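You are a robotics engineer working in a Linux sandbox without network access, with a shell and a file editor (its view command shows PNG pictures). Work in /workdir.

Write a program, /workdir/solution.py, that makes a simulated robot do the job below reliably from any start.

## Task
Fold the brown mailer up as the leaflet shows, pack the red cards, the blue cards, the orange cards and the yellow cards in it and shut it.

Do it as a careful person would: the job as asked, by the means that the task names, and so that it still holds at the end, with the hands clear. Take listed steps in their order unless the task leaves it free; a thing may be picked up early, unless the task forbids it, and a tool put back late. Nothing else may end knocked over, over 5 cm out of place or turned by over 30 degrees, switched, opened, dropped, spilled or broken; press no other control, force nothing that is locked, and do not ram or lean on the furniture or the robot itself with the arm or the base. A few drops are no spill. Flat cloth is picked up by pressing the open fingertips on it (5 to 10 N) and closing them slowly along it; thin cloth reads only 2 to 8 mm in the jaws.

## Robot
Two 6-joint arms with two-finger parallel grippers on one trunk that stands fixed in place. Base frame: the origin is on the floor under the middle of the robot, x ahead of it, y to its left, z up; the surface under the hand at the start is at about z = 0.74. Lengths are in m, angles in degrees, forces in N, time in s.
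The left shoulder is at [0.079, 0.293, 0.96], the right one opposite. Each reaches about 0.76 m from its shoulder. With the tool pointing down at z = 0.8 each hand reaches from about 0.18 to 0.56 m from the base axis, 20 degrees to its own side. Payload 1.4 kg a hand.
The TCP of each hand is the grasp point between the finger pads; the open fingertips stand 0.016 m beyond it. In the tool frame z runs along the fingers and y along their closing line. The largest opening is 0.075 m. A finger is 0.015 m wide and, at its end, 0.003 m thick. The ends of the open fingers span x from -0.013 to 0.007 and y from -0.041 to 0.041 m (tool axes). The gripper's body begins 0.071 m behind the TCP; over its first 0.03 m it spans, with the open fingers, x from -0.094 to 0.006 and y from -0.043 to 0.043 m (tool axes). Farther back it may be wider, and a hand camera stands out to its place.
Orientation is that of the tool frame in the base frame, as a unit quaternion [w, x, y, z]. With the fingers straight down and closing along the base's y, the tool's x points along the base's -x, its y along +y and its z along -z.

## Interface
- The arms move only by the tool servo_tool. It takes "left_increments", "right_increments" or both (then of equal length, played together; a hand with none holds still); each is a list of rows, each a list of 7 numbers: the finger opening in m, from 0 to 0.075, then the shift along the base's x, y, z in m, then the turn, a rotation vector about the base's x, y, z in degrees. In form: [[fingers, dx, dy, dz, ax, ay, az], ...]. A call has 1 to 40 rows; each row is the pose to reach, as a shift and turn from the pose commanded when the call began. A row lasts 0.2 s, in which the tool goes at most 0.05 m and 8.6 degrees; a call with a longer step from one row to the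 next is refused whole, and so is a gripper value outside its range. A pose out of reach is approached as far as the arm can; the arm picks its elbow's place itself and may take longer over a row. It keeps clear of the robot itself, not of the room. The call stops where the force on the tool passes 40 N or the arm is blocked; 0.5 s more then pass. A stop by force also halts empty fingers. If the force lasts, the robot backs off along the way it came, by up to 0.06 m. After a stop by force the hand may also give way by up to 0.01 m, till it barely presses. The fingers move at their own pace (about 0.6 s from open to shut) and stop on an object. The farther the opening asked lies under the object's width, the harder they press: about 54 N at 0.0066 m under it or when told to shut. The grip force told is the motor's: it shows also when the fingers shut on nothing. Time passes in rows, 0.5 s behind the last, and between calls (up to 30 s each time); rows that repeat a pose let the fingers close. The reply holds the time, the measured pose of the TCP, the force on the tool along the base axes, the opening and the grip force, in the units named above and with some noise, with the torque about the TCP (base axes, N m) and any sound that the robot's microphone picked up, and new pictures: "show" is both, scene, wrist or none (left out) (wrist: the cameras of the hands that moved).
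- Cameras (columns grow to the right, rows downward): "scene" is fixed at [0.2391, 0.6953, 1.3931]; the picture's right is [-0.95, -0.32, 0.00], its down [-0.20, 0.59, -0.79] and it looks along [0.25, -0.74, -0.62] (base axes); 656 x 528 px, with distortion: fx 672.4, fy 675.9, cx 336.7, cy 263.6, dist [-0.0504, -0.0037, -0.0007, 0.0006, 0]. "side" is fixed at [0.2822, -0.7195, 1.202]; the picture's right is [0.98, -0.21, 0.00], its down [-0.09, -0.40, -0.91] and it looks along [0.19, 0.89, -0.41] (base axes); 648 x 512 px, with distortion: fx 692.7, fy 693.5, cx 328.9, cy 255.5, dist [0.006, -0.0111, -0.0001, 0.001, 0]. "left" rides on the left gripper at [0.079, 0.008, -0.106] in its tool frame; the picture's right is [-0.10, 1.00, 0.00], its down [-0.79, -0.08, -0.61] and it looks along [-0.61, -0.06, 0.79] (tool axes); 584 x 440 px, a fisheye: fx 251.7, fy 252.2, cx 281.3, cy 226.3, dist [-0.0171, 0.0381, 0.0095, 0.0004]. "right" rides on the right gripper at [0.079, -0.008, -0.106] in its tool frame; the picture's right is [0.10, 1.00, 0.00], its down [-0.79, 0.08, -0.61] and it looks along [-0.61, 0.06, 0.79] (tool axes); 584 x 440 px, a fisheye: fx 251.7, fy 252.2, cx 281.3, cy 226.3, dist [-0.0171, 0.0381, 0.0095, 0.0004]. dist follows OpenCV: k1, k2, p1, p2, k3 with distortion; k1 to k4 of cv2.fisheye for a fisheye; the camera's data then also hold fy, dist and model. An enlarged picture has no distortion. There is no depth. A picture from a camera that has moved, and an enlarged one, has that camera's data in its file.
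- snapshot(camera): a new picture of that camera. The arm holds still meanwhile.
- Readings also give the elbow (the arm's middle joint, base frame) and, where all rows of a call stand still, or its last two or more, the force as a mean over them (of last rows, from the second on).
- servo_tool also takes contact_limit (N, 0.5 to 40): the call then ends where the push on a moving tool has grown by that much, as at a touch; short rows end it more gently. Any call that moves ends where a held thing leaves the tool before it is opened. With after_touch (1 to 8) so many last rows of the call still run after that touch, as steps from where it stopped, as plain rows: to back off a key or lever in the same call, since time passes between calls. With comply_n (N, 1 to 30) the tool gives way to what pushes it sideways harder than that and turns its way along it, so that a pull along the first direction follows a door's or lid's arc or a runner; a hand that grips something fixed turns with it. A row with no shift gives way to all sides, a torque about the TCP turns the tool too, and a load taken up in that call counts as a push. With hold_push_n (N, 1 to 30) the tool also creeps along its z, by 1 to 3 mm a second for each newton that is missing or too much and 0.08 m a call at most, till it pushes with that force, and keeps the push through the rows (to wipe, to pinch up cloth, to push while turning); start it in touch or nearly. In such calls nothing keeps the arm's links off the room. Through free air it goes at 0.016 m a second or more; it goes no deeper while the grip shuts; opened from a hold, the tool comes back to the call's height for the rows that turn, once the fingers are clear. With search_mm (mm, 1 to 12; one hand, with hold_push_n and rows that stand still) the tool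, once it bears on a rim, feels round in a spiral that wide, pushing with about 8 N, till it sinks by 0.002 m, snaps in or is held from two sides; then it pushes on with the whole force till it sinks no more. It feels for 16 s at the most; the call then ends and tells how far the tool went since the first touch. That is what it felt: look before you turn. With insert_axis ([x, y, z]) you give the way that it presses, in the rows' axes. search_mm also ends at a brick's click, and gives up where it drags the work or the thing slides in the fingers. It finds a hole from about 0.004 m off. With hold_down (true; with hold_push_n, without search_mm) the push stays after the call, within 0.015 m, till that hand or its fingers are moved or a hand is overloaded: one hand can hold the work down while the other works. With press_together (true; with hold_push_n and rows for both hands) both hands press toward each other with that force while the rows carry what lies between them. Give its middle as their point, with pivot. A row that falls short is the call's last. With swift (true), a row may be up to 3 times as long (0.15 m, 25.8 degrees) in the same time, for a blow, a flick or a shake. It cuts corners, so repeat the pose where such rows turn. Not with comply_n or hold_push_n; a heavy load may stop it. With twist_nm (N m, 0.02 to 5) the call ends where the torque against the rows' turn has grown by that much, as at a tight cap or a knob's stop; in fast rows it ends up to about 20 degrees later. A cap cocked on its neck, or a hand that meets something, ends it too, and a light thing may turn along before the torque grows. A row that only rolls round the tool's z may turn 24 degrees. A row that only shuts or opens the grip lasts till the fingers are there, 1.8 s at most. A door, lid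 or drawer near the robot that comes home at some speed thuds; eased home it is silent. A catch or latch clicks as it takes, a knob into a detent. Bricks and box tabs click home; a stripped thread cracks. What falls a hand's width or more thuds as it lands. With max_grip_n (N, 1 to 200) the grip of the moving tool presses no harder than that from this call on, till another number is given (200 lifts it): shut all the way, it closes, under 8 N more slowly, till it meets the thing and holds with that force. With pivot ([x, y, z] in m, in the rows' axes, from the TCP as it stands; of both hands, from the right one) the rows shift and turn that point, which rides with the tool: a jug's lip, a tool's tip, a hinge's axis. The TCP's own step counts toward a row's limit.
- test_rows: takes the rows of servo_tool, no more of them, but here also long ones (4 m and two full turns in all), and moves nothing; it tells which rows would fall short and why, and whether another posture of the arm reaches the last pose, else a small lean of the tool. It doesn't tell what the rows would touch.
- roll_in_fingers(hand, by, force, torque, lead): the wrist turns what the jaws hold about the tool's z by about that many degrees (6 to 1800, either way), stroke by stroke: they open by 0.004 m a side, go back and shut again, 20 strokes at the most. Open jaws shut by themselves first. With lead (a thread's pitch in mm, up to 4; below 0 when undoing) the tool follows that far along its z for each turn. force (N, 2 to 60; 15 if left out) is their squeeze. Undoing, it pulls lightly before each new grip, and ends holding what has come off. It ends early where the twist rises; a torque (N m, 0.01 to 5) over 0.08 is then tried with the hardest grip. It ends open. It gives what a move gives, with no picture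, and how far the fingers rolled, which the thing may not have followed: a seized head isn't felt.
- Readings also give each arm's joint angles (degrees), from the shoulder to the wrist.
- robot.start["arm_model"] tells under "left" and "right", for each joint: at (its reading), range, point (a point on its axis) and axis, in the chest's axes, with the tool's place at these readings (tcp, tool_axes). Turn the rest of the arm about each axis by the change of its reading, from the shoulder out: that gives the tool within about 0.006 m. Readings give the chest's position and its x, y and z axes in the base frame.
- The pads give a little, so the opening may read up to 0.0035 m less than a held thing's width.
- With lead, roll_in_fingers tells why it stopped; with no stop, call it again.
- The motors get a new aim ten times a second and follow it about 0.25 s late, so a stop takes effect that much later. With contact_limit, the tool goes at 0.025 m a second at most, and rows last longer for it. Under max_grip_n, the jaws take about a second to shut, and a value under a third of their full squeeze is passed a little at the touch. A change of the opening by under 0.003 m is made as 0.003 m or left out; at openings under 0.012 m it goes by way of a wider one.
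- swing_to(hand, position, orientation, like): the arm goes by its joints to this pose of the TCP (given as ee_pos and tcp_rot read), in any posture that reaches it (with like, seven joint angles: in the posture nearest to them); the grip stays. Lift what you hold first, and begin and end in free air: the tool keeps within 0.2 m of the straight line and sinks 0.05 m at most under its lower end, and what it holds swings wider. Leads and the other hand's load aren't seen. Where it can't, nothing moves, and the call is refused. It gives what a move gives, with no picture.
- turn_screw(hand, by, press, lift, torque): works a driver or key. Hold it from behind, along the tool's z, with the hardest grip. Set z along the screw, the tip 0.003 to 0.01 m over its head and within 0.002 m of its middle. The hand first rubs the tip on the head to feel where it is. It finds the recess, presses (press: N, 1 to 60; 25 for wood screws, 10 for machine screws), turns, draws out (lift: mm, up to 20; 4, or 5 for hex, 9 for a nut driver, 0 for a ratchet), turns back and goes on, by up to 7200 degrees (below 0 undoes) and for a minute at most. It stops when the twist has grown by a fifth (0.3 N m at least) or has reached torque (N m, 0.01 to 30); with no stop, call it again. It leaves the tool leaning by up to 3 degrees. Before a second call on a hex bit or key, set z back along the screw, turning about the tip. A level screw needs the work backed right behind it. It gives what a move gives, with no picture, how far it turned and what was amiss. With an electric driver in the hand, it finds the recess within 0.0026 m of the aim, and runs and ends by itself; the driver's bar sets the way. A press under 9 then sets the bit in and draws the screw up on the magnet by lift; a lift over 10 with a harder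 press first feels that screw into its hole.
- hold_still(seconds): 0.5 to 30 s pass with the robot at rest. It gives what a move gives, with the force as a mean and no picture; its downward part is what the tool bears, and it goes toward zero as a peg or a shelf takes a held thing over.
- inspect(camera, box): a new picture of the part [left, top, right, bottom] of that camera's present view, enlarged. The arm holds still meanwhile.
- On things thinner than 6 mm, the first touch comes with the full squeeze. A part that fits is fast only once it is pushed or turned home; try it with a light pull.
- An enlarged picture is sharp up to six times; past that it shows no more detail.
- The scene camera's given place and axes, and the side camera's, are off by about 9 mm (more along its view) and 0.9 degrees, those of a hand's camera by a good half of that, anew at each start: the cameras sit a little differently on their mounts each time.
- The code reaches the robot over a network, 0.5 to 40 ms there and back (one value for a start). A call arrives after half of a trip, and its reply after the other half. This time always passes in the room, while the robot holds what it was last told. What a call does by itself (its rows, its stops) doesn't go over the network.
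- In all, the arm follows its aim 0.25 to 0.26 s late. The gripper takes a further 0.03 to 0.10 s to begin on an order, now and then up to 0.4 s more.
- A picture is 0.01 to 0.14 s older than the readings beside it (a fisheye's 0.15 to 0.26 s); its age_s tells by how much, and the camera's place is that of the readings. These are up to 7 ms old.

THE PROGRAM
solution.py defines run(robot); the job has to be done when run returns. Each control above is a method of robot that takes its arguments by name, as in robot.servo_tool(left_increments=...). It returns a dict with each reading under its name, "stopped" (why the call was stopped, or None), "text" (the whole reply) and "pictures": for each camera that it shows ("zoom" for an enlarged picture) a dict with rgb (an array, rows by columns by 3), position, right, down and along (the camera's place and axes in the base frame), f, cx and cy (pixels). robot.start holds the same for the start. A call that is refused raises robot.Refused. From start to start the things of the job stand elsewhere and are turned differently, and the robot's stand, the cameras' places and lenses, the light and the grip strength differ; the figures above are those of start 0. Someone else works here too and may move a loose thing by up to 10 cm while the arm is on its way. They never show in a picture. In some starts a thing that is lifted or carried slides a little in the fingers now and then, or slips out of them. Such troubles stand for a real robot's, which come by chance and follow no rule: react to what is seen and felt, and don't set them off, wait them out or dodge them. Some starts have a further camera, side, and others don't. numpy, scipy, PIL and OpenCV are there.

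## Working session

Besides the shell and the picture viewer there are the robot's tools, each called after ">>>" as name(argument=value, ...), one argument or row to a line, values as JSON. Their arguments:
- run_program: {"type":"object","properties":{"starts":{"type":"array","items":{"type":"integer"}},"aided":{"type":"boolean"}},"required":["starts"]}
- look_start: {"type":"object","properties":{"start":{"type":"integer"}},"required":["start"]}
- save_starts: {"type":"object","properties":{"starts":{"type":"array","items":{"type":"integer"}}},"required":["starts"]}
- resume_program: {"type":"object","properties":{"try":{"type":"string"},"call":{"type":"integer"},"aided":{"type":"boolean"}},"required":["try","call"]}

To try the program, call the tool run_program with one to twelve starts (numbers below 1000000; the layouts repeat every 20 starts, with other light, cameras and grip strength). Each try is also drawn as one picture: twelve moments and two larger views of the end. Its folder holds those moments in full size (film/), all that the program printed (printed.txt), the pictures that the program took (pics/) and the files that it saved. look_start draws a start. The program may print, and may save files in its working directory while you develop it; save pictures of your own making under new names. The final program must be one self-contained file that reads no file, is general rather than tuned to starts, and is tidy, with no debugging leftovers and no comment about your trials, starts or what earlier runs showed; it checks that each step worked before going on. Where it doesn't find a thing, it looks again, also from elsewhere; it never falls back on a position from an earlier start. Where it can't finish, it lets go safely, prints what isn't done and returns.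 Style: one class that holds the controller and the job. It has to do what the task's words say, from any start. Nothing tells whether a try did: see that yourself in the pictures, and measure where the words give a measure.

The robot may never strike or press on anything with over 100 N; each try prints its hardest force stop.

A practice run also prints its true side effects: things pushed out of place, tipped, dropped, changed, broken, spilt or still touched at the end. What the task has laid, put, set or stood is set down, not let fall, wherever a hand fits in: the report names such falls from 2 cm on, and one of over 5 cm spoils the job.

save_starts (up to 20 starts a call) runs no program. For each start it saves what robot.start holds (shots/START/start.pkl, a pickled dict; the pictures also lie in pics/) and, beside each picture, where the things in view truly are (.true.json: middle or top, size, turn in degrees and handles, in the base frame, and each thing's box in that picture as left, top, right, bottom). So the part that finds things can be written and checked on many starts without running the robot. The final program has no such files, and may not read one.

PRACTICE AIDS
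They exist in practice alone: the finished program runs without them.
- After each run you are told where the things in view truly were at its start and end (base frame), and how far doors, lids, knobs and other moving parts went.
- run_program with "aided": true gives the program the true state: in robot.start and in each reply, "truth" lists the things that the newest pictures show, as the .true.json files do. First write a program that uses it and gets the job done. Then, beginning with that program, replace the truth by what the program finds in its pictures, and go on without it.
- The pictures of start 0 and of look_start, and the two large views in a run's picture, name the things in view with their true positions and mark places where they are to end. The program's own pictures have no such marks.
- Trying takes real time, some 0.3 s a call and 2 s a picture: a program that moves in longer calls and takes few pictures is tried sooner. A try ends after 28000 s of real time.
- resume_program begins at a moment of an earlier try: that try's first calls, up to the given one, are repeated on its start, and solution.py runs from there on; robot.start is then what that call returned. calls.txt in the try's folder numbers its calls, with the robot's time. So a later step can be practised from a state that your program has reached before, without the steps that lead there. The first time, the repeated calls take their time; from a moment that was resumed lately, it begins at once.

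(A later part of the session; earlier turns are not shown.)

>>> run_program(
  starts=[0,1,3,4,5,6,7,8],
  aided=true,
)

```text
start 0: the program ran to its end; ended at 2288 s after 1281 calls; force stops 2, the hardest at 44 N; side effects: none; picture: runs/094_start0/film.png
truly, at the start (base frame, m): brown mailer middle [0.287, -0.014, 0.741], turned -67.0 degrees; red cards middle [0.475, 0.251, 0.749], turned -137.0 degrees; brown mailer inside top [0.291, -0.013, 0.743], turned -67.0 degrees; blue cards middle [0.504, -0.171, 0.749], turned 118.0 degrees; orange cards middle [0.603, 0.17, 0.749], turned -82.0 degrees; yellow cards middle [0.604, -0.085, 0.749], turned 10.0 degrees; brown mailer right outer wall middle [0.336, -0.127, 0.741], turned to 0.0 degrees (shut 90.0, open 0.0); brown mailer left back ear middle [0.325, 0.131, 0.741], turned to 0.0 degrees (shut 90.0, open 0.0); brown mailer right wall top middle [0.348, -0.157, 0.741], turned to 0.0 degrees (shut 90.0, open 0.0); brown mailer left lid wing middle [0.418, 0.154, 0.741], turned to 0.0 degrees (shut 90.0, open 0.0); brown mailer right front ear middle [0.25, -0.159, 0.741], turned to -0.0 degrees (shut 90.0, open 0.0); brown mailer right inner wall middle [0.361, -0.186, 0.741], turned to 0.0 degrees (shut 90.0, open 0.0); brown mailer right back ear middle [0.418, -0.087, 0.741], turned to 0.0 degrees (shut 90.0, open 0.0); brown mailer front wall middle [0.202, -0.051, 0.741], turned to 0.0 degrees (shut 90.0, open 0.0); brown mailer left wall top middle [0.227, 0.128, 0.741], turned to 0.0 degrees (shut 90.0, open 0.0); brown mailer left outer wall middle [0.239, 0.098, 0.741], turned to 0.0 degrees (shut 90.0, open 0.0)
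truly, at the end (base frame, m): brown mailer middle [0.395, -0.008, 0.741], turned -116.0 degrees; red cards middle [0.441, 0.012, 0.752], turned 154.0 degrees; brown mailer inside top [0.398, -0.01, 0.743], turned -116.0 degrees; blue cards middle [0.412, -0.054, 0.752], turned 156.0 degrees; orange cards middle [0.385, 0.039, 0.752], turned 153.0 degrees; yellow cards middle [0.356, -0.027, 0.752], turned 155.0 degrees; brown mailer right lid wing middle [0.372, -0.085, 0.845], turned to 96.9 degrees (shut 90.0, open 0.0); brown mailer right wall top middle [0.355, -0.089, 0.8], turned to 79.8 degrees (shut 90.0, open 0.0); brown mailer left lid wing middle [0.442, 0.058, 0.845], turned to 95.4 degrees (shut 90.0, open 0.0); brown mailer left wall top middle [0.434, 0.073, 0.799], turned to 93.6 degrees (shut 90.0, open 0.0); brown mailer left front ear middle [0.402, 0.088, 0.769], turned to 89.6 degrees (shut 90.0, open 0.0); brown mailer right back ear middle [0.387, -0.105, 0.769], turned to 89.6 degrees (shut 90.0, open 0.0); brown mailer right outer wall middle [0.354, -0.092, 0.771], turned to 89.6 degrees (shut 90.0, open 0.0); brown mailer right inner wall middle [0.357, -0.086, 0.772], turned to 99.4 degrees (shut 90.0, open 0.0); brown mailer left outer wall middle [0.436, 0.076, 0.771], turned to 89.5 degrees (shut 90.0, open 0.0); brown mailer tuck flap middle [0.375, 0.001, 0.899], turned to 81.5 degrees (shut 90.0, open 0.0)
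truly, parts that move: brown mailer right outer wall turns from 90 (shut) to 0 (open) degrees: 0 at the start, -0.1 to 90.5 on the way, 89.6 at the end; brown mailer left back ear turns from 90 (shut) to 0 (open) degrees: 0 at the start, -7.2 to 172 on the way, 89.6 at the end; brown mailer right wall top turns from 90 (shut) to 0 (open) degrees: 0 at the start, -3.9 to 80.3 on the way, 79.8 at the end; brown mailer left lid wing turns from 90 (shut) to 0 (open) degrees: 0 at the start, 0 to 159.1 on the way, 95.4 at the end; brown mailer right front ear turns from 90 (shut) to 0 (open) degrees: -0 at the start, -7.3 to 145.5 on the way, 89.6 at the end; brown mailer right inner wall turns from 90 (shut) to 0 (open) degrees: 0 at the start, -0.1 to 123.3 on the way, 99.4 at the end; brown mailer right back ear turns from 90 (shut) to 0 (open) degrees: 0 at the start, -7.2 to 145 on the way, 89.6 at the end; brown mailer front wall turns from 90 (shut) to 0 (open) degrees: 0 at the start, 0 to 138.3 on the way, 89.6 at the end
SETBACK 1281 j.close_box() the lid does not stay shut
END call 1281 t 2286

start 1: the program ran to its end; ended at 1208 s after 700 calls; force stops 0; side effects: none; picture: runs/094_start1/film.png
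truly, at the start (base frame, m): brown mailer middle [0.238, -0.001, 0.741], turned -107.0 degrees; red cards middle [0.454, 0.152, 0.749], turned 26.0 degrees; brown mailer inside top [0.242, -0.002, 0.743], turned -107.0 degrees; blue cards middle [0.455, -0.247, 0.749], turned -8.0 degrees; orange cards middle [0.562, 0.211, 0.749], turned 115.0 degrees; yellow cards middle [0.541, -0.224, 0.749], turned 65.0 degrees; brown mailer left inner wall middle [0.291, 0.178, 0.741], turned to 0.0 degrees (shut 90.0, open 0.0); brown mailer left wall top middle [0.282, 0.148, 0.741], turned to 0.0 degrees (shut 90.0, open 0.0); brown mailer left back ear middle [0.359, 0.087, 0.741], turned to 0.0 degrees (shut 90.0, open 0.0); brown mailer left outer wall middle [0.273, 0.117, 0.741], turned to 0.0 degrees (shut 90.0, open 0.0); brown mailer left lid wing middle [0.446, 0.045, 0.741], turned to 0.0 degrees (shut 90.0, open 0.0); brown mailer right back ear middle [0.292, -0.14, 0.741], turned to 0.0 degrees (shut 90.0, open 0.0); brown mailer left front ear middle [0.184, 0.139, 0.741], turned to -0.0 degrees (shut 90.0, open 0.0); brown mailer right lid wing middle [0.386, -0.153, 0.741], turned to 0.0 degrees (shut 90.0, open 0.0); brown mailer right outer wall middle [0.203, -0.118, 0.741], turned to 0.0 degrees (shut 90.0, open 0.0); brown mailer back wall middle [0.327, -0.027, 0.741], turned to -0.0 degrees (shut 90.0, open 0.0)
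truly, at the end (base frame, m): brown mailer middle [0.425, -0.014, 0.742], turned -89.0 degrees; red cards middle [0.665, 0.217, 0.749], turned 89.0 degrees; brown mailer inside top [0.429, -0.014, 0.743], turned -89.0 degrees; blue cards middle [0.572, -0.312, 0.749], turned -90.0 degrees; orange cards middle [0.562, 0.211, 0.749], turned 115.0 degrees; yellow cards middle [0.541, -0.224, 0.749], turned 65.0 degrees; brown mailer left lid wing middle [0.543, 0.07, 0.84], turned to 89.6 degrees (shut 90.0, open 0.0); brown mailer right lid wing middle [0.545, -0.093, 0.84], turned to 94.4 degrees (shut 90.0, open 0.0); brown mailer right wall top middle [0.426, -0.104, 0.799], turned to 93.5 degrees (shut 90.0, open 0.0); brown mailer left wall top middle [0.423, 0.076, 0.799], turned to 95.0 degrees (shut 90.0, open 0.0); brown mailer left back ear middle [0.459, 0.076, 0.77], turned to 89.6 degrees (shut 90.0, open 0.0); brown mailer right back ear middle [0.462, -0.104, 0.77], turned to 89.6 degrees (shut 90.0, open 0.0); brown mailer left outer wall middle [0.423, 0.079, 0.771], turned to 89.6 degrees (shut 90.0, open 0.0); brown mailer right outer wall middle [0.426, -0.108, 0.771], turned to 89.5 degrees (shut 90.0, open 0.0); brown mailer left inner wall middle [0.423, 0.073, 0.77], turned to 85.4 degrees (shut 90.0, open 0.0); brown mailer right inner wall middle [0.426, -0.101, 0.771], turned to 85.8 degrees (shut 90.0, open 0.0)
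truly, parts that move: brown mailer left inner wall turns from 90 (shut) to 0 (open) degrees: 0 at the start, -0.1 to 108.8 on the way, 85.4 at the end; brown mailer left wall top turns from 90 (shut) to 0 (open) degrees: 0 at the start, 0 to 97.3 on the way, 95 at the end; brown mailer left back ear turns from 90 (shut) to 0 (open) degrees: 0 at the start, -8.2 to 148.1 on the way, 89.6 at the end; brown mailer left outer wall turns from 90 (shut) to 0 (open) degrees: 0 at the start, -0.1 to 89.9 on the way, 89.6 at the end; brown mailer left lid wing turns from 90 (shut) to 0 (open) degrees: 0 at the start, 0 to 161 on the way, 89.6 at the end; brown mailer right back ear turns from 90 (shut) to 0 (open) degrees: 0 at the start, -8.2 to 142 on the way, 89.6 at the end; brown mailer left front ear turns from 90 (shut) to 0 (open) degrees: -0 at the start, -21 to 148 on the way, 89.6 at the end; brown mailer right lid wing turns from 90 (shut) to 0 (open) degrees: 0 at the start, -0.1 to 158.6 on the way, 94.4 at the end
SETBACK 700 j.build_sides([LEFT]) the mailer is not to be seen
END call 700 t 1208

start 3: the program ran to its end; ended at 1706 s after 950 calls; force stops 2, the hardest at 186 N; side effects: none; picture: runs/094_start3/film.png
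truly, at the start (base frame, m): brown mailer middle [0.303, -0.045, 0.741], turned -98.0 degrees; red cards middle [0.448, 0.149, 0.749], turned -9.0 degrees; brown mailer inside top [0.307, -0.046, 0.743], turned -98.0 degrees; blue cards middle [0.426, -0.285, 0.749], turned -38.0 degrees; orange cards middle [0.575, 0.106, 0.749], turned -124.0 degrees; yellow cards middle [0.56, -0.302, 0.749], turned 21.0 degrees; pink ticket roll middle [0.238, -0.483, 0.755], turned -65.0 degrees; pink ticket roll middle [0.31, -0.482, 0.755], turned -15.0 degrees; pink ticket roll middle [0.234, -0.41, 0.755], turned -90.0 degrees; pink ticket roll middle [0.306, -0.408, 0.755], turned -40.0 degrees; pink ticket roll middle [0.372, -0.438, 0.755], turned 10.0 degrees; peg stand middle [0.497, -0.44, 0.767], turned -90.0 degrees; brown mailer left inner wall middle [0.328, 0.14, 0.741], turned to 0.0 degrees (shut 90.0, open 0.0); brown mailer right inner wall middle [0.278, -0.23, 0.741], turned to 0.0 degrees (shut 90.0, open 0.0); brown mailer right wall top middle [0.282, -0.199, 0.741], turned to 0.0 degrees (shut 90.0, open 0.0); brown mailer left wall top middle [0.324, 0.108, 0.741], turned to 0.0 degrees (shut 90.0, open 0.0)
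truly, at the end (base frame, m): brown mailer middle [0.511, -0.054, 0.741], turned -66.0 degrees; red cards middle [0.528, -0.003, 0.752], turned 26.0 degrees; brown mailer inside top [0.515, -0.053, 0.743], turned -66.0 degrees; blue cards middle [0.562, -0.075, 0.752], turned 23.0 degrees; orange cards middle [0.467, -0.032, 0.752], turned -157.0 degrees; yellow cards middle [0.499, -0.103, 0.752], turned -158.0 degrees; brown mailer left lid wing middle [0.507, 0.031, 0.858], turned to 96.0 degrees (shut 90.0, open 0.0); brown mailer left wall top middle [0.474, 0.028, 0.799], turned to 91.8 degrees (shut 90.0, open 0.0); brown mailer tuck flap middle [0.524, -0.048, 0.926], turned to 67.9 degrees (shut 90.0, open 0.0); brown mailer front wall middle [0.453, -0.08, 0.77], turned to 90.3 degrees (shut 90.0, open 0.0); brown mailer left front ear middle [0.442, 0.013, 0.769], turned to 89.6 degrees (shut 90.0, open 0.0); brown mailer left outer wall middle [0.473, 0.031, 0.771], turned to 89.5 degrees (shut 90.0, open 0.0); brown mailer left inner wall middle [0.476, 0.025, 0.771], turned to 87.5 degrees (shut 90.0, open 0.0); brown mailer left back ear middle [0.507, 0.043, 0.77], turned to 89.6 degrees (shut 90.0, open 0.0); brown mailer lid middle [0.559, -0.033, 0.861], turned to 12.8 degrees (shut 90.0, open 0.0); brown mailer right front ear middle [0.516, -0.151, 0.769], turned to 89.6 degrees (shut 90.0, open 0.0)
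truly, parts that move: brown mailer left inner wall turns from 90 (shut) to 0 (open) degrees: 0 at the start, -0.4 to 108.8 on the way, 87.5 at the end; brown mailer right inner wall turns from 90 (shut) to 0 (open) degrees: 0 at the start, 0 to 110.5 on the way, 86 at the end; brown mailer right wall top turns from 90 (shut) to 0 (open) degrees: 0 at the start, -0.5 to 97.4 on the way, 93.3 at the end; brown mailer left wall top turns from 90 (shut) to 0 (open) degrees: 0 at the start, 0 to 96.5 on the way, 91.8 at the end; brown mailer right outer wall turns from 90 (shut) to 0 (open) degrees: 0 at the start, -0.1 to 90.3 on the way, 89.5 at the end; brown mailer left outer wall turns from 90 (shut) to 0 (open) degrees: 0 at the start, -0.1 to 90.2 on the way, 89.5 at the end; brown mailer left back ear turns from 90 (shut) to 0 (open) degrees: 0 at the start, -5.5 to 145.1 on the way, 89.6 at the end; brown mailer left front ear turns from 90 (shut) to 0 (open) degrees: -0 at the start, -17.9 to 151 on the way, 89.6 at the end
SETBACK 950 j.close_box() the lid does not stay shut
END call 950 t 1705

start 4: the program ran to its end; ended at 1700 s after 1079 calls; force stops 2, the hardest at 53 N; side effects: none; picture: runs/094_start4/film.png
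truly, at the start (base frame, m): brown mailer middle [0.323, -0.071, 0.741], turned -75.0 degrees; red cards middle [0.392, 0.205, 0.749], turned 151.0 degrees; brown mailer inside top [0.326, -0.07, 0.743], turned -75.0 degrees; blue cards middle [0.552, -0.226, 0.749], turned -160.0 degrees; orange cards middle [0.581, 0.177, 0.749], turned 144.0 degrees; yellow cards middle [0.477, -0.23, 0.749], turned 0.0 degrees; brown mailer right outer wall middle [0.354, -0.189, 0.741], turned to 0.0 degrees (shut 90.0, open 0.0); brown mailer right wall top middle [0.363, -0.22, 0.741], turned to 0.0 degrees (shut 90.0, open 0.0); brown mailer right inner wall middle [0.371, -0.251, 0.741], turned to 0.0 degrees (shut 90.0, open 0.0); brown mailer right front ear middle [0.265, -0.209, 0.741], turned to -0.0 degrees (shut 90.0, open 0.0); brown mailer right back ear middle [0.442, -0.161, 0.741], turned to 0.0 degrees (shut 90.0, open 0.0); brown mailer front wall middle [0.233, -0.095, 0.741], turned to 0.0 degrees (shut 90.0, open 0.0); brown mailer back wall middle [0.413, -0.047, 0.741], turned to -0.0 degrees (shut 90.0, open 0.0); pink ticket roll middle [0.256, -0.358, 0.755], turned -40.0 degrees; brown mailer right lid wing middle [0.529, -0.122, 0.741], turned to 0.0 degrees (shut 90.0, open 0.0); pink ticket roll middle [0.322, -0.388, 0.755], turned 10.0 degrees
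truly, at the end (base frame, m): brown mailer middle [0.308, -0.021, 0.742], turned -56.0 degrees; red cards middle [0.461, 0.256, 0.749], turned -148.0 degrees; brown mailer inside top [0.311, -0.019, 0.743], turned -56.0 degrees; blue cards middle [0.562, -0.257, 0.749], turned 88.0 degrees; orange cards middle [0.581, 0.177, 0.749], turned 144.0 degrees; yellow cards middle [0.579, -0.338, 0.749], turned -92.0 degrees; brown mailer left lid wing middle [0.39, 0.134, 0.806], turned to 89.6 degrees (shut 90.0, open 0.0); brown mailer right inner wall middle [0.403, -0.162, 0.793], turned to 19.2 degrees (shut 90.0, open 0.0); brown mailer lid middle [0.432, 0.063, 0.785], turned to -73.0 degrees (shut 90.0, open 0.0); brown mailer right wall top middle [0.39, -0.144, 0.77], turned to 1.4 degrees (shut 90.0, open 0.0); brown mailer tuck flap middle [0.496, 0.106, 0.796], turned to 60.4 degrees (shut 90.0, open 0.0); brown mailer left back ear middle [0.298, 0.083, 0.779], turned to 85.5 degrees (shut 90.0, open 0.0); brown mailer right front ear middle [0.326, -0.117, 0.772], turned to 90.7 degrees (shut 90.0, open 0.0); brown mailer back wall middle [0.371, 0.022, 0.768], turned to 64.7 degrees (shut 90.0, open 0.0); brown mailer right outer wall middle [0.374, -0.12, 0.755], turned to 27.7 degrees (shut 90.0, open 0.0); brown mailer right lid wing middle [0.481, 0.0, 0.806], turned to 95.3 degrees (shut 90.0, open 0.0)
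truly, parts that move: brown mailer right outer wall turns from 90 (shut) to 0 (open) degrees: 0 at the start, -0.1 to 87.9 on the way, 27.7 at the end; brown mailer right wall top turns from 90 (shut) to 0 (open) degrees: 0 at the start, -13.5 to 13.8 on the way, 1.4 at the end; brown mailer right inner wall turns from 90 (shut) to 0 (open) degrees: 0 at the start, -36 to 40.6 on the way, 19.2 at the end; brown mailer right front ear turns from 90 (shut) to 0 (open) degrees: -0 at the start, -18.3 to 152.6 on the way, 90.7 at the end; brown mailer right back ear turns from 90 (shut) to 0 (open) degrees: 0 at the start, -4.9 to 146 on the way, 87.2 at the end; brown mailer front wall turns from 90 (shut) to 0 (open) degrees: 0 at the start, 0 to 142.8 on the way, 84.7 at the end; brown mailer back wall turns from 90 (shut) to 0 (open) degrees: -0 at the start, -0.1 to 137 on the way, 64.7 at the end; brown mailer right lid wing turns from 90 (shut) to 0 (open) degrees: 0 at the start, 0 to 160.4 on the way, 95.3 at the end
SETBACK 1079 j.build_sides([RIGHT]) a side wall does not latch
END call 1079 t 1685

start 5: the program ran to its end; ended at 1326 s after 670 calls; force stops 4, the hardest at 59 N; side effects: none; picture: runs/094_start5/film.png
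truly, at the start (base frame, m): brown mailer middle [0.296, 0.005, 0.741], turned -88.0 degrees; red cards middle [0.421, 0.218, 0.749], turned 1.0 degrees; brown mailer inside top [0.3, 0.005, 0.743], turned -88.0 degrees; blue cards middle [0.458, -0.214, 0.749], turned -128.0 degrees; orange cards middle [0.586, 0.201, 0.749], turned 42.0 degrees; yellow cards middle [0.581, -0.212, 0.749], turned 127.0 degrees; pink ticket roll middle [0.31, -0.432, 0.755], turned -15.0 degrees; pink ticket roll middle [0.238, -0.433, 0.755], turned -65.0 degrees; pink ticket roll middle [0.372, -0.388, 0.755], turned 10.0 degrees; pink ticket roll middle [0.306, -0.358, 0.755], turned -40.0 degrees; pink ticket roll middle [0.234, -0.36, 0.755], turned -90.0 degrees; peg stand middle [0.497, -0.39, 0.767], turned -90.0 degrees; brown mailer left inner wall middle [0.291, 0.192, 0.741], turned to 0.0 degrees (shut 90.0, open 0.0); brown mailer right inner wall middle [0.301, -0.182, 0.741], turned to 0.0 degrees (shut 90.0, open 0.0); brown mailer left wall top middle [0.292, 0.16, 0.741], turned to 0.0 degrees (shut 90.0, open 0.0); brown mailer right wall top middle [0.3, -0.15, 0.741], turned to 0.0 degrees (shut 90.0, open 0.0)
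truly, at the end (base frame, m): brown mailer middle [0.289, 0.117, 0.742], turned -52.0 degrees; red cards middle [0.514, 0.24, 0.749], turned 57.0 degrees; brown mailer inside top [0.292, 0.119, 0.743], turned -52.0 degrees; blue cards middle [0.498, -0.258, 0.749], turned -30.0 degrees; orange cards middle [0.586, 0.201, 0.749], turned 42.0 degrees; yellow cards middle [0.581, -0.212, 0.749], turned 127.0 degrees; brown mailer tuck flap middle [0.465, 0.254, 0.795], turned to 70.1 degrees (shut 90.0, open 0.0); brown mailer lid middle [0.407, 0.209, 0.783], turned to -75.2 degrees (shut 90.0, open 0.0); brown mailer left lid wing middle [0.361, 0.277, 0.804], turned to 90.0 degrees (shut 90.0, open 0.0); brown mailer right lid wing middle [0.461, 0.148, 0.804], turned to 93.7 degrees (shut 90.0, open 0.0); brown mailer right inner wall middle [0.377, 0.003, 0.818], turned to 13.1 degrees (shut 90.0, open 0.0); brown mailer right wall top middle [0.37, 0.012, 0.789], turned to 8.2 degrees (shut 90.0, open 0.0); brown mailer back wall middle [0.349, 0.163, 0.768], turned to 65.2 degrees (shut 90.0, open 0.0); brown mailer left back ear middle [0.272, 0.22, 0.779], turned to 85.8 degrees (shut 90.0, open 0.0); brown mailer right outer wall middle [0.358, 0.028, 0.764], turned to 49.5 degrees (shut 90.0, open 0.0); brown mailer right front ear middle [0.314, 0.015, 0.774], turned to 77.7 degrees (shut 90.0, open 0.0)
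truly, parts that move: brown mailer left inner wall turns from 90 (shut) to 0 (open) degrees: 0 at the start, 0 to 40.9 on the way, 15.4 at the end; brown mailer right inner wall turns from 90 (shut) to 0 (open) degrees: 0 at the start, -0.1 to 37.1 on the way, 13.1 at the end; brown mailer left wall top turns from 90 (shut) to 0 (open) degrees: 0 at the start, 0 to 3.7 on the way, 0.5 at the end; brown mailer right wall top turns from 90 (shut) to 0 (open) degrees: 0 at the start, -0.1 to 17.9 on the way, 8.2 at the end; brown mailer left outer wall turns from 90 (shut) to 0 (open) degrees: 0 at the start, -0.3 to 2.5 on the way, 0.6 at the end; brown mailer left back ear turns from 90 (shut) to 0 (open) degrees: 0 at the start, -8.1 to 144.4 on the way, 85.8 at the end; brown mailer left lid wing turns from 90 (shut) to 0 (open) degrees: 0 at the start, 0 to 161 on the way, 90 at the end; brown mailer back wall turns from 90 (shut) to 0 (open) degrees: -0 at the start, -0 to 138.6 on the way, 65.2 at the end
SETBACK 670 j.build_sides([RIGHT]) the mailer is not to be seen
END call 670 t 1325

start 6: the program ran to its end; ended at 1658 s after 1009 calls; force stops 3, the hardest at 45 N; side effects: none; picture: runs/094_start6/film.png
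truly, at the start (base frame, m): brown mailer middle [0.275, 0.029, 0.741], turned -93.0 degrees; red cards middle [0.435, 0.255, 0.749], turned -2.0 degrees; brown mailer inside top [0.279, 0.029, 0.743], turned -93.0 degrees; blue cards middle [0.39, -0.21, 0.749], turned 102.0 degrees; orange cards middle [0.548, 0.232, 0.749], turned -80.0 degrees; yellow cards middle [0.532, -0.204, 0.749], turned 90.0 degrees; pink ticket roll middle [0.26, -0.382, 0.755], turned -15.0 degrees; brown mailer left outer wall middle [0.282, 0.152, 0.741], turned to 0.0 degrees (shut 90.0, open 0.0); brown mailer left wall top middle [0.283, 0.184, 0.741], turned to 0.0 degrees (shut 90.0, open 0.0); pink ticket roll middle [0.322, -0.338, 0.755], turned 10.0 degrees; brown mailer left inner wall middle [0.285, 0.216, 0.741], turned to 0.0 degrees (shut 90.0, open 0.0); brown mailer left back ear middle [0.373, 0.142, 0.741], turned to 0.0 degrees (shut 90.0, open 0.0); pink ticket roll middle [0.188, -0.383, 0.755], turned -65.0 degrees; brown mailer left front ear middle [0.19, 0.153, 0.741], turned to -0.0 degrees (shut 90.0, open 0.0); peg stand middle [0.447, -0.34, 0.767], turned -90.0 degrees; brown mailer back wall middle [0.368, 0.024, 0.741], turned to -0.0 degrees (shut 90.0, open 0.0)
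truly, at the end (base frame, m): brown mailer middle [0.399, 0.032, 0.741], turned -88.0 degrees; red cards middle [0.633, 0.209, 0.749], turned 90.0 degrees; brown mailer inside top [0.403, 0.032, 0.743], turned -88.0 degrees; blue cards middle [0.547, -0.204, 0.749], turned 57.0 degrees; orange cards middle [0.548, 0.232, 0.749], turned -80.0 degrees; yellow cards middle [0.576, -0.153, 0.749], turned 87.0 degrees; brown mailer right inner wall middle [0.404, -0.15, 0.769], turned to 14.1 degrees (shut 90.0, open 0.0); brown mailer right wall top middle [0.403, -0.122, 0.754], turned to 4.4 degrees (shut 90.0, open 0.0); brown mailer right front ear middle [0.362, -0.059, 0.772], turned to 91.0 degrees (shut 90.0, open 0.0); brown mailer left front ear middle [0.357, 0.121, 0.772], turned to 89.6 degrees (shut 90.0, open 0.0); brown mailer left inner wall middle [0.393, 0.217, 0.748], turned to 13.2 degrees (shut 90.0, open 0.0); brown mailer right outer wall middle [0.402, -0.09, 0.747], turned to 11.2 degrees (shut 90.0, open 0.0); brown mailer right back ear middle [0.446, -0.062, 0.776], turned to 80.5 degrees (shut 90.0, open 0.0); brown mailer left wall top middle [0.394, 0.186, 0.742], turned to 0.5 degrees (shut 90.0, open 0.0); brown mailer left back ear middle [0.441, 0.118, 0.776], turned to 98.9 degrees (shut 90.0, open 0.0); brown mailer left outer wall middle [0.395, 0.154, 0.742], turned to 0.0 degrees (shut 90.0, open 0.0)
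truly, parts that move: brown mailer left outer wall turns from 90 (shut) to 0 (open) degrees: 0 at the start, -0.1 to 0.6 on the way, 0 at the end; brown mailer left wall top turns from 90 (shut) to 0 (open) degrees: 0 at the start, 0 to 6.3 on the way, 0.5 at the end; brown mailer left inner wall turns from 90 (shut) to 0 (open) degrees: 0 at the start, 0 to 37.3 on the way, 13.2 at the end; brown mailer left back ear turns from 90 (shut) to 0 (open) degrees: 0 at the start, -7.3 to 172 on the way, 98.9 at the end; brown mailer left front ear turns from 90 (shut) to 0 (open) degrees: -0 at the start, -22.1 to 151.8 on the way, 89.6 at the end; brown mailer back wall turns from 90 (shut) to 0 (open) degrees: -0 at the start, -0 to 138.2 on the way, 73.3 at the end; brown mailer right inner wall turns from 90 (shut) to 0 (open) degrees: 0 at the start, 0 to 40.8 on the way, 14.1 at the end; brown mailer right wall top turns from 90 (shut) to 0 (open) degrees: 0 at the start, -0.7 to 17.7 on the way, 4.4 at the end
SETBACK 1009 j.build_sides([RIGHT]) a side wall does not latch
END call 1009 t 1653

start 7: the program ran to its end; ended at 1283 s after 671 calls; force stops 2, the hardest at 52 N; side effects: none; picture: runs/094_start7/film.png
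truly, at the start (base frame, m): brown mailer middle [0.251, -0.001, 0.741], turned -96.0 degrees; red cards middle [0.397, 0.191, 0.749], turned 131.0 degrees; brown mailer inside top [0.255, -0.002, 0.743], turned -96.0 degrees; blue cards middle [0.539, -0.239, 0.749], turned 11.0 degrees; orange cards middle [0.536, 0.184, 0.749], turned -150.0 degrees; yellow cards middle [0.403, -0.216, 0.749], turned -94.0 degrees; brown mailer left back ear middle [0.354, 0.107, 0.741], turned to 0.0 degrees (shut 90.0, open 0.0); brown mailer left wall top middle [0.266, 0.153, 0.741], turned to 0.0 degrees (shut 90.0, open 0.0); brown mailer left inner wall middle [0.269, 0.184, 0.741], turned to 0.0 degrees (shut 90.0, open 0.0); brown mailer left outer wall middle [0.263, 0.12, 0.741], turned to 0.0 degrees (shut 90.0, open 0.0); brown mailer left lid wing middle [0.446, 0.083, 0.741], turned to 0.0 degrees (shut 90.0, open 0.0); brown mailer back wall middle [0.344, -0.011, 0.741], turned to -0.0 degrees (shut 90.0, open 0.0); brown mailer right wall top middle [0.236, -0.156, 0.741], turned to 0.0 degrees (shut 90.0, open 0.0); brown mailer right inner wall middle [0.233, -0.187, 0.741], turned to 0.0 degrees (shut 90.0, open 0.0); brown mailer right back ear middle [0.331, -0.128, 0.741], turned to 0.0 degrees (shut 90.0, open 0.0); brown mailer right outer wall middle [0.239, -0.123, 0.741], turned to 0.0 degrees (shut 90.0, open 0.0)
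truly, at the end (base frame, m): brown mailer middle [0.268, 0.102, 0.741], turned -58.0 degrees; red cards middle [0.618, 0.194, 0.749], turned 91.0 degrees; brown mailer inside top [0.272, 0.104, 0.743], turned -58.0 degrees; blue cards middle [0.539, -0.239, 0.749], turned 11.0 degrees; orange cards middle [0.536, 0.184, 0.749], turned -150.0 degrees; yellow cards middle [0.592, -0.3, 0.749], turned -73.0 degrees; brown mailer left lid wing middle [0.358, 0.254, 0.802], turned to 89.8 degrees (shut 90.0, open 0.0); brown mailer tuck flap middle [0.46, 0.221, 0.791], turned to 68.9 degrees (shut 90.0, open 0.0); brown mailer lid middle [0.397, 0.181, 0.781], turned to -74.4 degrees (shut 90.0, open 0.0); brown mailer right inner wall middle [0.358, -0.043, 0.79], turned to 28.6 degrees (shut 90.0, open 0.0); brown mailer right lid wing middle [0.444, 0.117, 0.802], turned to 96.2 degrees (shut 90.0, open 0.0); brown mailer right wall top middle [0.347, -0.026, 0.766], turned to 1.4 degrees (shut 90.0, open 0.0); brown mailer back wall middle [0.334, 0.142, 0.768], turned to 63.4 degrees (shut 90.0, open 0.0); brown mailer left back ear middle [0.265, 0.204, 0.779], turned to 92.5 degrees (shut 90.0, open 0.0); brown mailer right outer wall middle [0.332, 0.0, 0.753], turned to 23.2 degrees (shut 90.0, open 0.0); brown mailer right back ear middle [0.359, 0.051, 0.779], turned to 88.6 degrees (shut 90.0, open 0.0)
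truly, parts that move: brown mailer left back ear turns from 90 (shut) to 0 (open) degrees: 0 at the start, -5.7 to 155.3 on the way, 92.5 at the end; brown mailer left wall top turns from 90 (shut) to 0 (open) degrees: 0 at the start, 0 to 6.9 on the way, 0.4 at the end; brown mailer left inner wall turns from 90 (shut) to 0 (open) degrees: 0 at the start, -0.1 to 36.9 on the way, 13.1 at the end; brown mailer left outer wall turns from 90 (shut) to 0 (open) degrees: 0 at the start, -0.1 to 2.3 on the way, 0.6 at the end; brown mailer left lid wing turns from 90 (shut) to 0 (open) degrees: 0 at the start, 0 to 160 on the way, 89.8 at the end; brown mailer back wall turns from 90 (shut) to 0 (open) degrees: -0 at the start, -0.1 to 137.5 on the way, 63.4 at the end; brown mailer right wall top turns from 90 (shut) to 0 (open) degrees: 0 at the start, -0.7 to 13 on the way, 1.4 at the end; brown mailer right inner wall turns from 90 (shut) to 0 (open) degrees: 0 at the start, 0 to 59.1 on the way, 28.6 at the end
SETBACK 671 j.build_sides([RIGHT]) the mailer is not to be seen
END call 671 t 1283

start 8: the program ran to its end; ended at 1866 s after 1045 calls; force stops 0; side effects: none; picture: runs/094_start8/film.png
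truly, at the start (base frame, m): brown mailer middle [0.303, 0.028, 0.741], turned -94.0 degrees; red cards middle [0.372, 0.279, 0.749], turned 81.0 degrees; brown mailer inside top [0.307, 0.028, 0.743], turned -94.0 degrees; blue cards middle [0.43, -0.209, 0.749], turned -3.0 degrees; orange cards middle [0.527, 0.233, 0.749], turned 88.0 degrees; yellow cards middle [0.503, -0.177, 0.749], turned -23.0 degrees; brown mailer left inner wall middle [0.318, 0.214, 0.741], turned to 0.0 degrees (shut 90.0, open 0.0); brown mailer left wall top middle [0.316, 0.182, 0.741], turned to 0.0 degrees (shut 90.0, open 0.0); brown mailer left outer wall middle [0.313, 0.15, 0.741], turned to 0.0 degrees (shut 90.0, open 0.0); brown mailer left back ear middle [0.404, 0.139, 0.741], turned to 0.0 degrees (shut 90.0, open 0.0); brown mailer left front ear middle [0.221, 0.153, 0.741], turned to -0.0 degrees (shut 90.0, open 0.0); pink ticket roll middle [0.26, -0.382, 0.755], turned -15.0 degrees; pink ticket roll middle [0.188, -0.383, 0.755], turned -65.0 degrees; pink ticket roll middle [0.322, -0.338, 0.755], turned 10.0 degrees; brown mailer left lid wing middle [0.497, 0.117, 0.741], turned to 0.0 degrees (shut 90.0, open 0.0); pink ticket roll middle [0.256, -0.308, 0.755], turned -40.0 degrees
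truly, at the end (base frame, m): brown mailer middle [0.397, 0.026, 0.741], turned -108.0 degrees; red cards middle [0.439, 0.046, 0.752], turned -20.0 degrees; brown mailer inside top [0.401, 0.025, 0.743], turned -108.0 degrees; blue cards middle [0.416, -0.023, 0.752], turned -18.0 degrees; orange cards middle [0.383, 0.068, 0.752], turned -19.0 degrees; yellow cards middle [0.358, -0.001, 0.752], turned -20.0 degrees; brown mailer right lid wing middle [0.376, -0.052, 0.832], turned to 93.7 degrees (shut 90.0, open 0.0); brown mailer left lid wing middle [0.426, 0.101, 0.832], turned to 95.2 degrees (shut 90.0, open 0.0); brown mailer right wall top middle [0.369, -0.06, 0.799], turned to 93.1 degrees (shut 90.0, open 0.0); brown mailer left wall top middle [0.426, 0.112, 0.799], turned to 93.4 degrees (shut 90.0, open 0.0); brown mailer left front ear middle [0.392, 0.123, 0.769], turned to 89.6 degrees (shut 90.0, open 0.0); brown mailer right outer wall middle [0.368, -0.063, 0.771], turned to 89.5 degrees (shut 90.0, open 0.0); brown mailer right back ear middle [0.403, -0.07, 0.769], turned to 89.6 degrees (shut 90.0, open 0.0); brown mailer right inner wall middle [0.37, -0.056, 0.771], turned to 86.1 degrees (shut 90.0, open 0.0); brown mailer left outer wall middle [0.427, 0.115, 0.771], turned to 89.5 degrees (shut 90.0, open 0.0); brown mailer tuck flap middle [0.359, 0.039, 0.876], turned to 86.2 degrees (shut 90.0, open 0.0)
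truly, parts that move: brown mailer left inner wall turns from 90 (shut) to 0 (open) degrees: 0 at the start, 0 to 108.1 on the way, 85.9 at the end; brown mailer left wall top turns from 90 (shut) to 0 (open) degrees: 0 at the start, -0.6 to 95 on the way, 93.4 at the end; brown mailer left outer wall turns from 90 (shut) to 0 (open) degrees: 0 at the start, -0.1 to 90.4 on the way, 89.5 at the end; brown mailer left back ear turns from 90 (shut) to 0 (open) degrees: 0 at the start, -7.9 to 143.7 on the way, 89.6 at the end; brown mailer left front ear turns from 90 (shut) to 0 (open) degrees: -0 at the start, -16.5 to 150.8 on the way, 89.6 at the end; brown mailer left lid wing turns from 90 (shut) to 0 (open) degrees: 0 at the start, 0 to 158.8 on the way, 95.2 at the end; brown mailer right inner wall turns from 90 (shut) to 0 (open) degrees: 0 at the start, -0.2 to 110.2 on the way, 86.1 at the end; brown mailer right wall top turns from 90 (shut) to 0 (open) degrees: 0 at the start, 0 to 97.7 on the way, 93.1 at the end
SETBACK 1045 j.close_box() the lid does not stay shut
END call 1045 t 1865
```

```bash
cd /workdir; for k in 4 5 6 7; do echo "=== $k"; sed -n '/checkpoint ears/,$p' runs/094_start$k/log.txt | head -24 | cut -c1-260; done
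```

```text
=== 4
== checkpoint ears call 835
ear grip 2.0
#847 t1305 front: back 91 front 92 wL 90 off [2.9 0.3] 1.6 tilt 0
#853 look 0.60 at [390. -55.] 3 err [-0.3 -0.7] 0.1 front 86(+0)
NOTE 857 ['stopped in row 2 (right hand): the force on the tool passed its limit at 42 N (the readings are from after the stop); the commanded pose is now the measured one']
STOPPED stopped in row 2 (right hand): the force on the tool passed its limit at 42 N (the readings are from after the stop); the commanded pose is now the measured one
opening 2.0
opening 0.0
#865 look 0.59 at [391. -56.] 2 err [ 0.3 -0.1] -0.1 wL 92 flap 58 wR 94 back 73 lid -72 beL 86(+2) beR 87(+1) front 86 feR 91(+1) feL 85(+3) iL 14(+0) iR 14(-1)
ear grip 2.0
#877 t1376 front: front 92 off [3.1 0.8] 1.8 tilt 0
#883 look 0.58 at [394. -56.] 4 err [-0.3 -1. ] -0.1 front 86(-1)
  B oR 7/1.5(-17,2) 17/2.2(-20,6) 28/2.3(-21,9) 41/2.1(-19,7) 54/1.3(-18,8) 64/0.5(-17,10) 69/0.4(-17,11) 73/0.8(-17,11) 78/0.2(-17,11) 83/0.4(-17,11)
[ 10.5 -99.2  64.8] [4.  0.3 1.5] [18.1 94.3 20.1] 2.0 []
   #900 risen: feR 91 beR 89 oR 81 tR 3 iR 17 [-7.  7.] -5 tilt 0
NOTE 901 ['stopped in row 12 (right hand): the force on the tool passed its limit at 53 N (the readings are from after the stop); the commanded pose is now the measured one']
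STOPPED stopped in row 12 (right hand): the force on the tool passed its limit at 53 N (the readings are from after the stop); the commanded pose is now the measured one
opening 2.0
#909 look 0.54 at [375. -18.] -4 err [ 0.3 -0.2] 0.0 wL 92 flap 57 wR 95 back 71 lid -73 beL 86(+3) beR 87(+2) front 85 feR 91(+2) feL 85(+3) iL 14(+1) iR 16(+1) oR 45(+0)
ear grip 2.0
#921 t1479 front: front 89 off [ 3.8 -0.5] 2.5 tilt 0
#927 look 0.55 at [378. -20.] -1 err [-1.2 -0.9] -0.2 front 86(+1)
[ 33.9 -87.7  46. ] [  0.8   6.4 -13. ] [ 23.3 100.3  21.8] 2.4 []
   #931 over: feR 91 beR 88 oR 66 tR -14 iR -36 [ 5. 12.] -0 tilt 0
=== 5
== checkpoint ears call 527
ear grip 2.0
#539 t986 front: back 90 front 90 off [ 3.4 -0.5] 2.2 tilt 0
#545 look 0.62 at [407. -18.] 2 err [-0.7 -1.2] 0.2 front 88(+2)
  B oR 0/4.6(-2,2) 17/3.2(-0,16) 29/2.8(-3,18) 42/1.6(-2,17) 54/0.0(-1,19) 63/0.0(-1,18) 74/0.0(-3,15) 86/0.0(-5,15)
[ 18.6 -95.9  63.1] [-1.5 -7.5  5.4] [20.2 96.2 19.4] 2.0 []
   #560 risen: feR 89 beR 89 oR 86 tR 2 iR 16 [-2.  4.] -2 tilt 0
NOTE 561 ['stopped in row 13 (right hand): the force on the tool passed its limit at 59 N (the readings are from after the stop); the commanded pose is now the measured one']
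STOPPED stopped in row 13 (right hand): the force on the tool passed its limit at 59 N (the readings are from after the stop); the commanded pose is now the measured one
opening 2.2
#569 look 0.57 at [388.  24.] -1 err [-0.2 -1.9] 0.1 wL 88 flap 69 wR 96 back 72 lid -71 beL 86(-0) beR 86(+2) front 88 feR 86(+3) feL 89(-1) iL 16(+2) iR 15(+2) oR 46(+0)
ear grip 2.2
#581 t1087 front: front 91 off [2.  0.6] 1.0 tilt 0
#587 look 0.58 at [387.  24.] 0 err [-2.1 -0.9] -0.1 front 88(+1)
NOTE 589 ['stopped in row 14 (right hand): the force on the tool passed its limit at 45 N (the readings are from after the stop); the commanded pose is now the measured one']
STOPPED stopped in row 14 (right hand): the force on the tool passed its limit at 45 N (the readings are from after the stop); the commanded pose is now the measured one
opening 2.2
#597 look 0.57 at [372.  67.] -4 err [0.2 0.8] -0.1 wL 89 flap 69 wR 94 back 70 lid -71 beL 86(+2) beR 86(-0) front 89 feR 86(-12) feL 86(+1) iL 15(+1) iR 16(+3) oR 48(-1)
ear grip 2.2
#607 t1176 front:  off [ 3.2 -0.5] 1.8 tilt 0
#613 look 0.59 at [374.  67.] -2 err [-1.6  0.3] 0.0 front 88(+0)
NOTE 615 ['stopped in row 14 (right hand): the force on the tool passed its limit at 46 N (the readings are from after the stop); the commanded pose is now the measured one']
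STOPPED stopped in row 14 (right hand): the force on the tool passed its limit at 46 N (the readings are from after the stop); the commanded pose is now the measured one
opening 2.2
=== 6
== checkpoint ears call 601
ear grip 2.0
#613 t1078 front: back 91 front 90 off [3.3 0.3] 1.8 tilt 0
#619 look 0.62 at [392.  26.] 2 err [-1.2 -0.1] 0.3 front 86(+1)
  B oR 0/5.4(-3,-0) 15/3.8(-18,21) 24/3.3(-27,21) 31/3.4(-29,23) 37/3.0(-31,24) 44/1.1(-32,27) 48/0.0(-32,31) 49/0.0(-34,30) 51/0.0(-34,29) 53/0.0(-35,28) 56/0.0(-35,27) 59/0.0(-36,25) 64/0.0(-36,23) 74/0.0(-36,19) 86/0.0(-34,24)
[ -8.5 -95.5  53.9] [ 5.2 -6.4  5.5] [21.2 95.2 22.9] 2.0 []
   #641 risen: back 92 feR 91 beR 92 oR 78 tR 1 iR 17 [-9. 12.] -8 tilt 0
[  2.3 -89.   35.3] [  5.7   8.6 -13.3] [21.2 95.2 22.8] 2.0 []
   #644 over: back 92 feR 91 beR 92 oR 82 tR 1 iR 17 [-9. 12.] -8 tilt 0
[  2.2 -89.1  35.3] [  5.7   8.7 -13.3] [-15.4 -59.7  76.3] 43.2 []
   #647 above: front 86 back 70 feR 91 beR 92 oR 41 tR -1 iR 14 [-20.  41.] -6 tilt 16
[  3.2 -89.6  35.8] [ 7.5  9.4 -5.5] [-17.3 -75.7  44.6] 27.3 []
   #652 stuck: front 86 back 70 feR 91 beR 92 oR 9 tR 7 iR 31 [-58.  47.] 13 tilt 29
[  2.7 -90.1  33.9] [ 7.4  9.3 -5.3] [-18.5 -73.3  41.5] 29.9 []
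   #655 stuck: front 86 back 70 feR 91 beR 92 oR 7 tR 8 iR 33 [-60.  47.] 13 tilt 29
[  2.8 -90.4  33.5] [ 7.4  9.3 -5.3] [-20.6 -70.7  35.3] 29.9 []
   #658 stuck: front 86 back 70 feR 91 beR 92 oR 7 tR 8 iR 33 [-60.  46.] 13 tilt 29
[  2.8 -90.6  32.9] [ 7.4  9.2 -5.2] [-22.6 -69.   32.5] 29.9 []
   #661 down: front 86 back 70 feR 91 beR 92 oR 6 tR 9 iR 33 [-60.  47.] 13 tilt 29
[  3.  -89.2  35.2] [ 7.5  9.  -4.3] [ -17.1 -100.6   43.2] 0.0 []
   #665 press 3: front 86 back 70 feR 91 beR 92 oR 7 tR 10 iR 32 [-61.  48.] 14 tilt 29
[  2.8 -89.8  31. ] [  4.6   7.7 -16.6] [ -16.4 -101.    42.4] 0.0 []
   #668 press 16: front 86 back 70 feR 91 beR 92 oR 6 tR 10 iR 31 [-60.  48.] 14 tilt 29
[  0.5 -90.7  25.9] [  3.7   7.1 -19.7] [-16.6 -89.7  41.9] 11.6 []
=== 7
== checkpoint ears call 528
ear grip 2.0
#540 t1013 front: back 92 beL 96 front 92 off [1.7 1.6] 0.9 tilt 0
#546 look 0.70 at [385. -22.] 1 err [-1.2  0.2] -0.1 front 84(+1)
  B oR 2/3.8(-8,-4) 12/4.8(-8,1) 25/4.6(-7,5) 38/4.7(-7,3) 51/4.1(-6,3) 62/3.3(-6,5) 68/3.4(-7,6) 72/2.8(-6,7) 75/3.1(-7,9) 77/3.2(-6,9) 81/2.8(-6,9)
[  20.1 -101.7   67.1] [0.6 2.7 2.4] [20.5 88.  19.1] 2.0 []
   #564 risen: back 92 feR 90 beR 89 oR 82 tR 4 iR 17 [ 1. -0.] -0 tilt 0
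NOTE 565 ['stopped in row 12 (right hand): the force on the tool passed its limit at 52 N (the readings are from after the stop); the commanded pose is now the measured one']
STOPPED stopped in row 12 (right hand): the force on the tool passed its limit at 52 N (the readings are from after the stop); the commanded pose is now the measured one
opening 2.0
#573 look 0.56 at [372.  16.] -6 err [ 0.2 -1.3] 0.1 wL 92 flap 68 wR 98 back 70 lid -72 beL 93(-1) beR 88(+3) front 84 feR 90(+2) feL 90(-1) iL 13(+2) iR 15(+1) oR 46(+0)
ear grip 2.0
#585 t1116 front: beL 90 front 90 off [ 3.4 -1.4] 1.5 tilt 0
#591 look 0.60 at [374.  15.] -5 err [-1.7 -0.2] 0.1 front 84(+1)
NOTE 593 ['stopped in row 14 (right hand): the force on the tool passed its limit at 43 N (the readings are from after the stop); the commanded pose is now the measured one']
STOPPED stopped in row 14 (right hand): the force on the tool passed its limit at 43 N (the readings are from after the stop); the commanded pose is now the measured one
opening 2.0
#601 look 0.54 at [370.  51.] -8 err [-0.7 -0.9] -0.2 wL 85 flap 68 wR 98 back 72 lid -72 beL 93(+1) beR 89(+3) front 86 feR 90(-15) feL 90(+1) iL 13(+1) iR 21(-3) oR 48(+2)
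ear grip 2.0
#613 t1207 front: front 90 off [1.7 0.9] 0.5 tilt 0
#619 look 0.61 at [371.  51.] -7 err [-1.7 -0.2] -0.1 front 84(+1)
[ 27.  -88.4  34.3] [  0.4   4.  -10.6] [20.5 93.9 21.6] 2.0 []
   #623 over: back 92 feR 90 beR 89 oR 83 tR 1 iR 21 [-2. 12.] -4 tilt 0
[ 26.8 -88.4  34.5] [  0.4   4.2 -10.8] [-16.2 -60.3  75.9] 44.5 []
```

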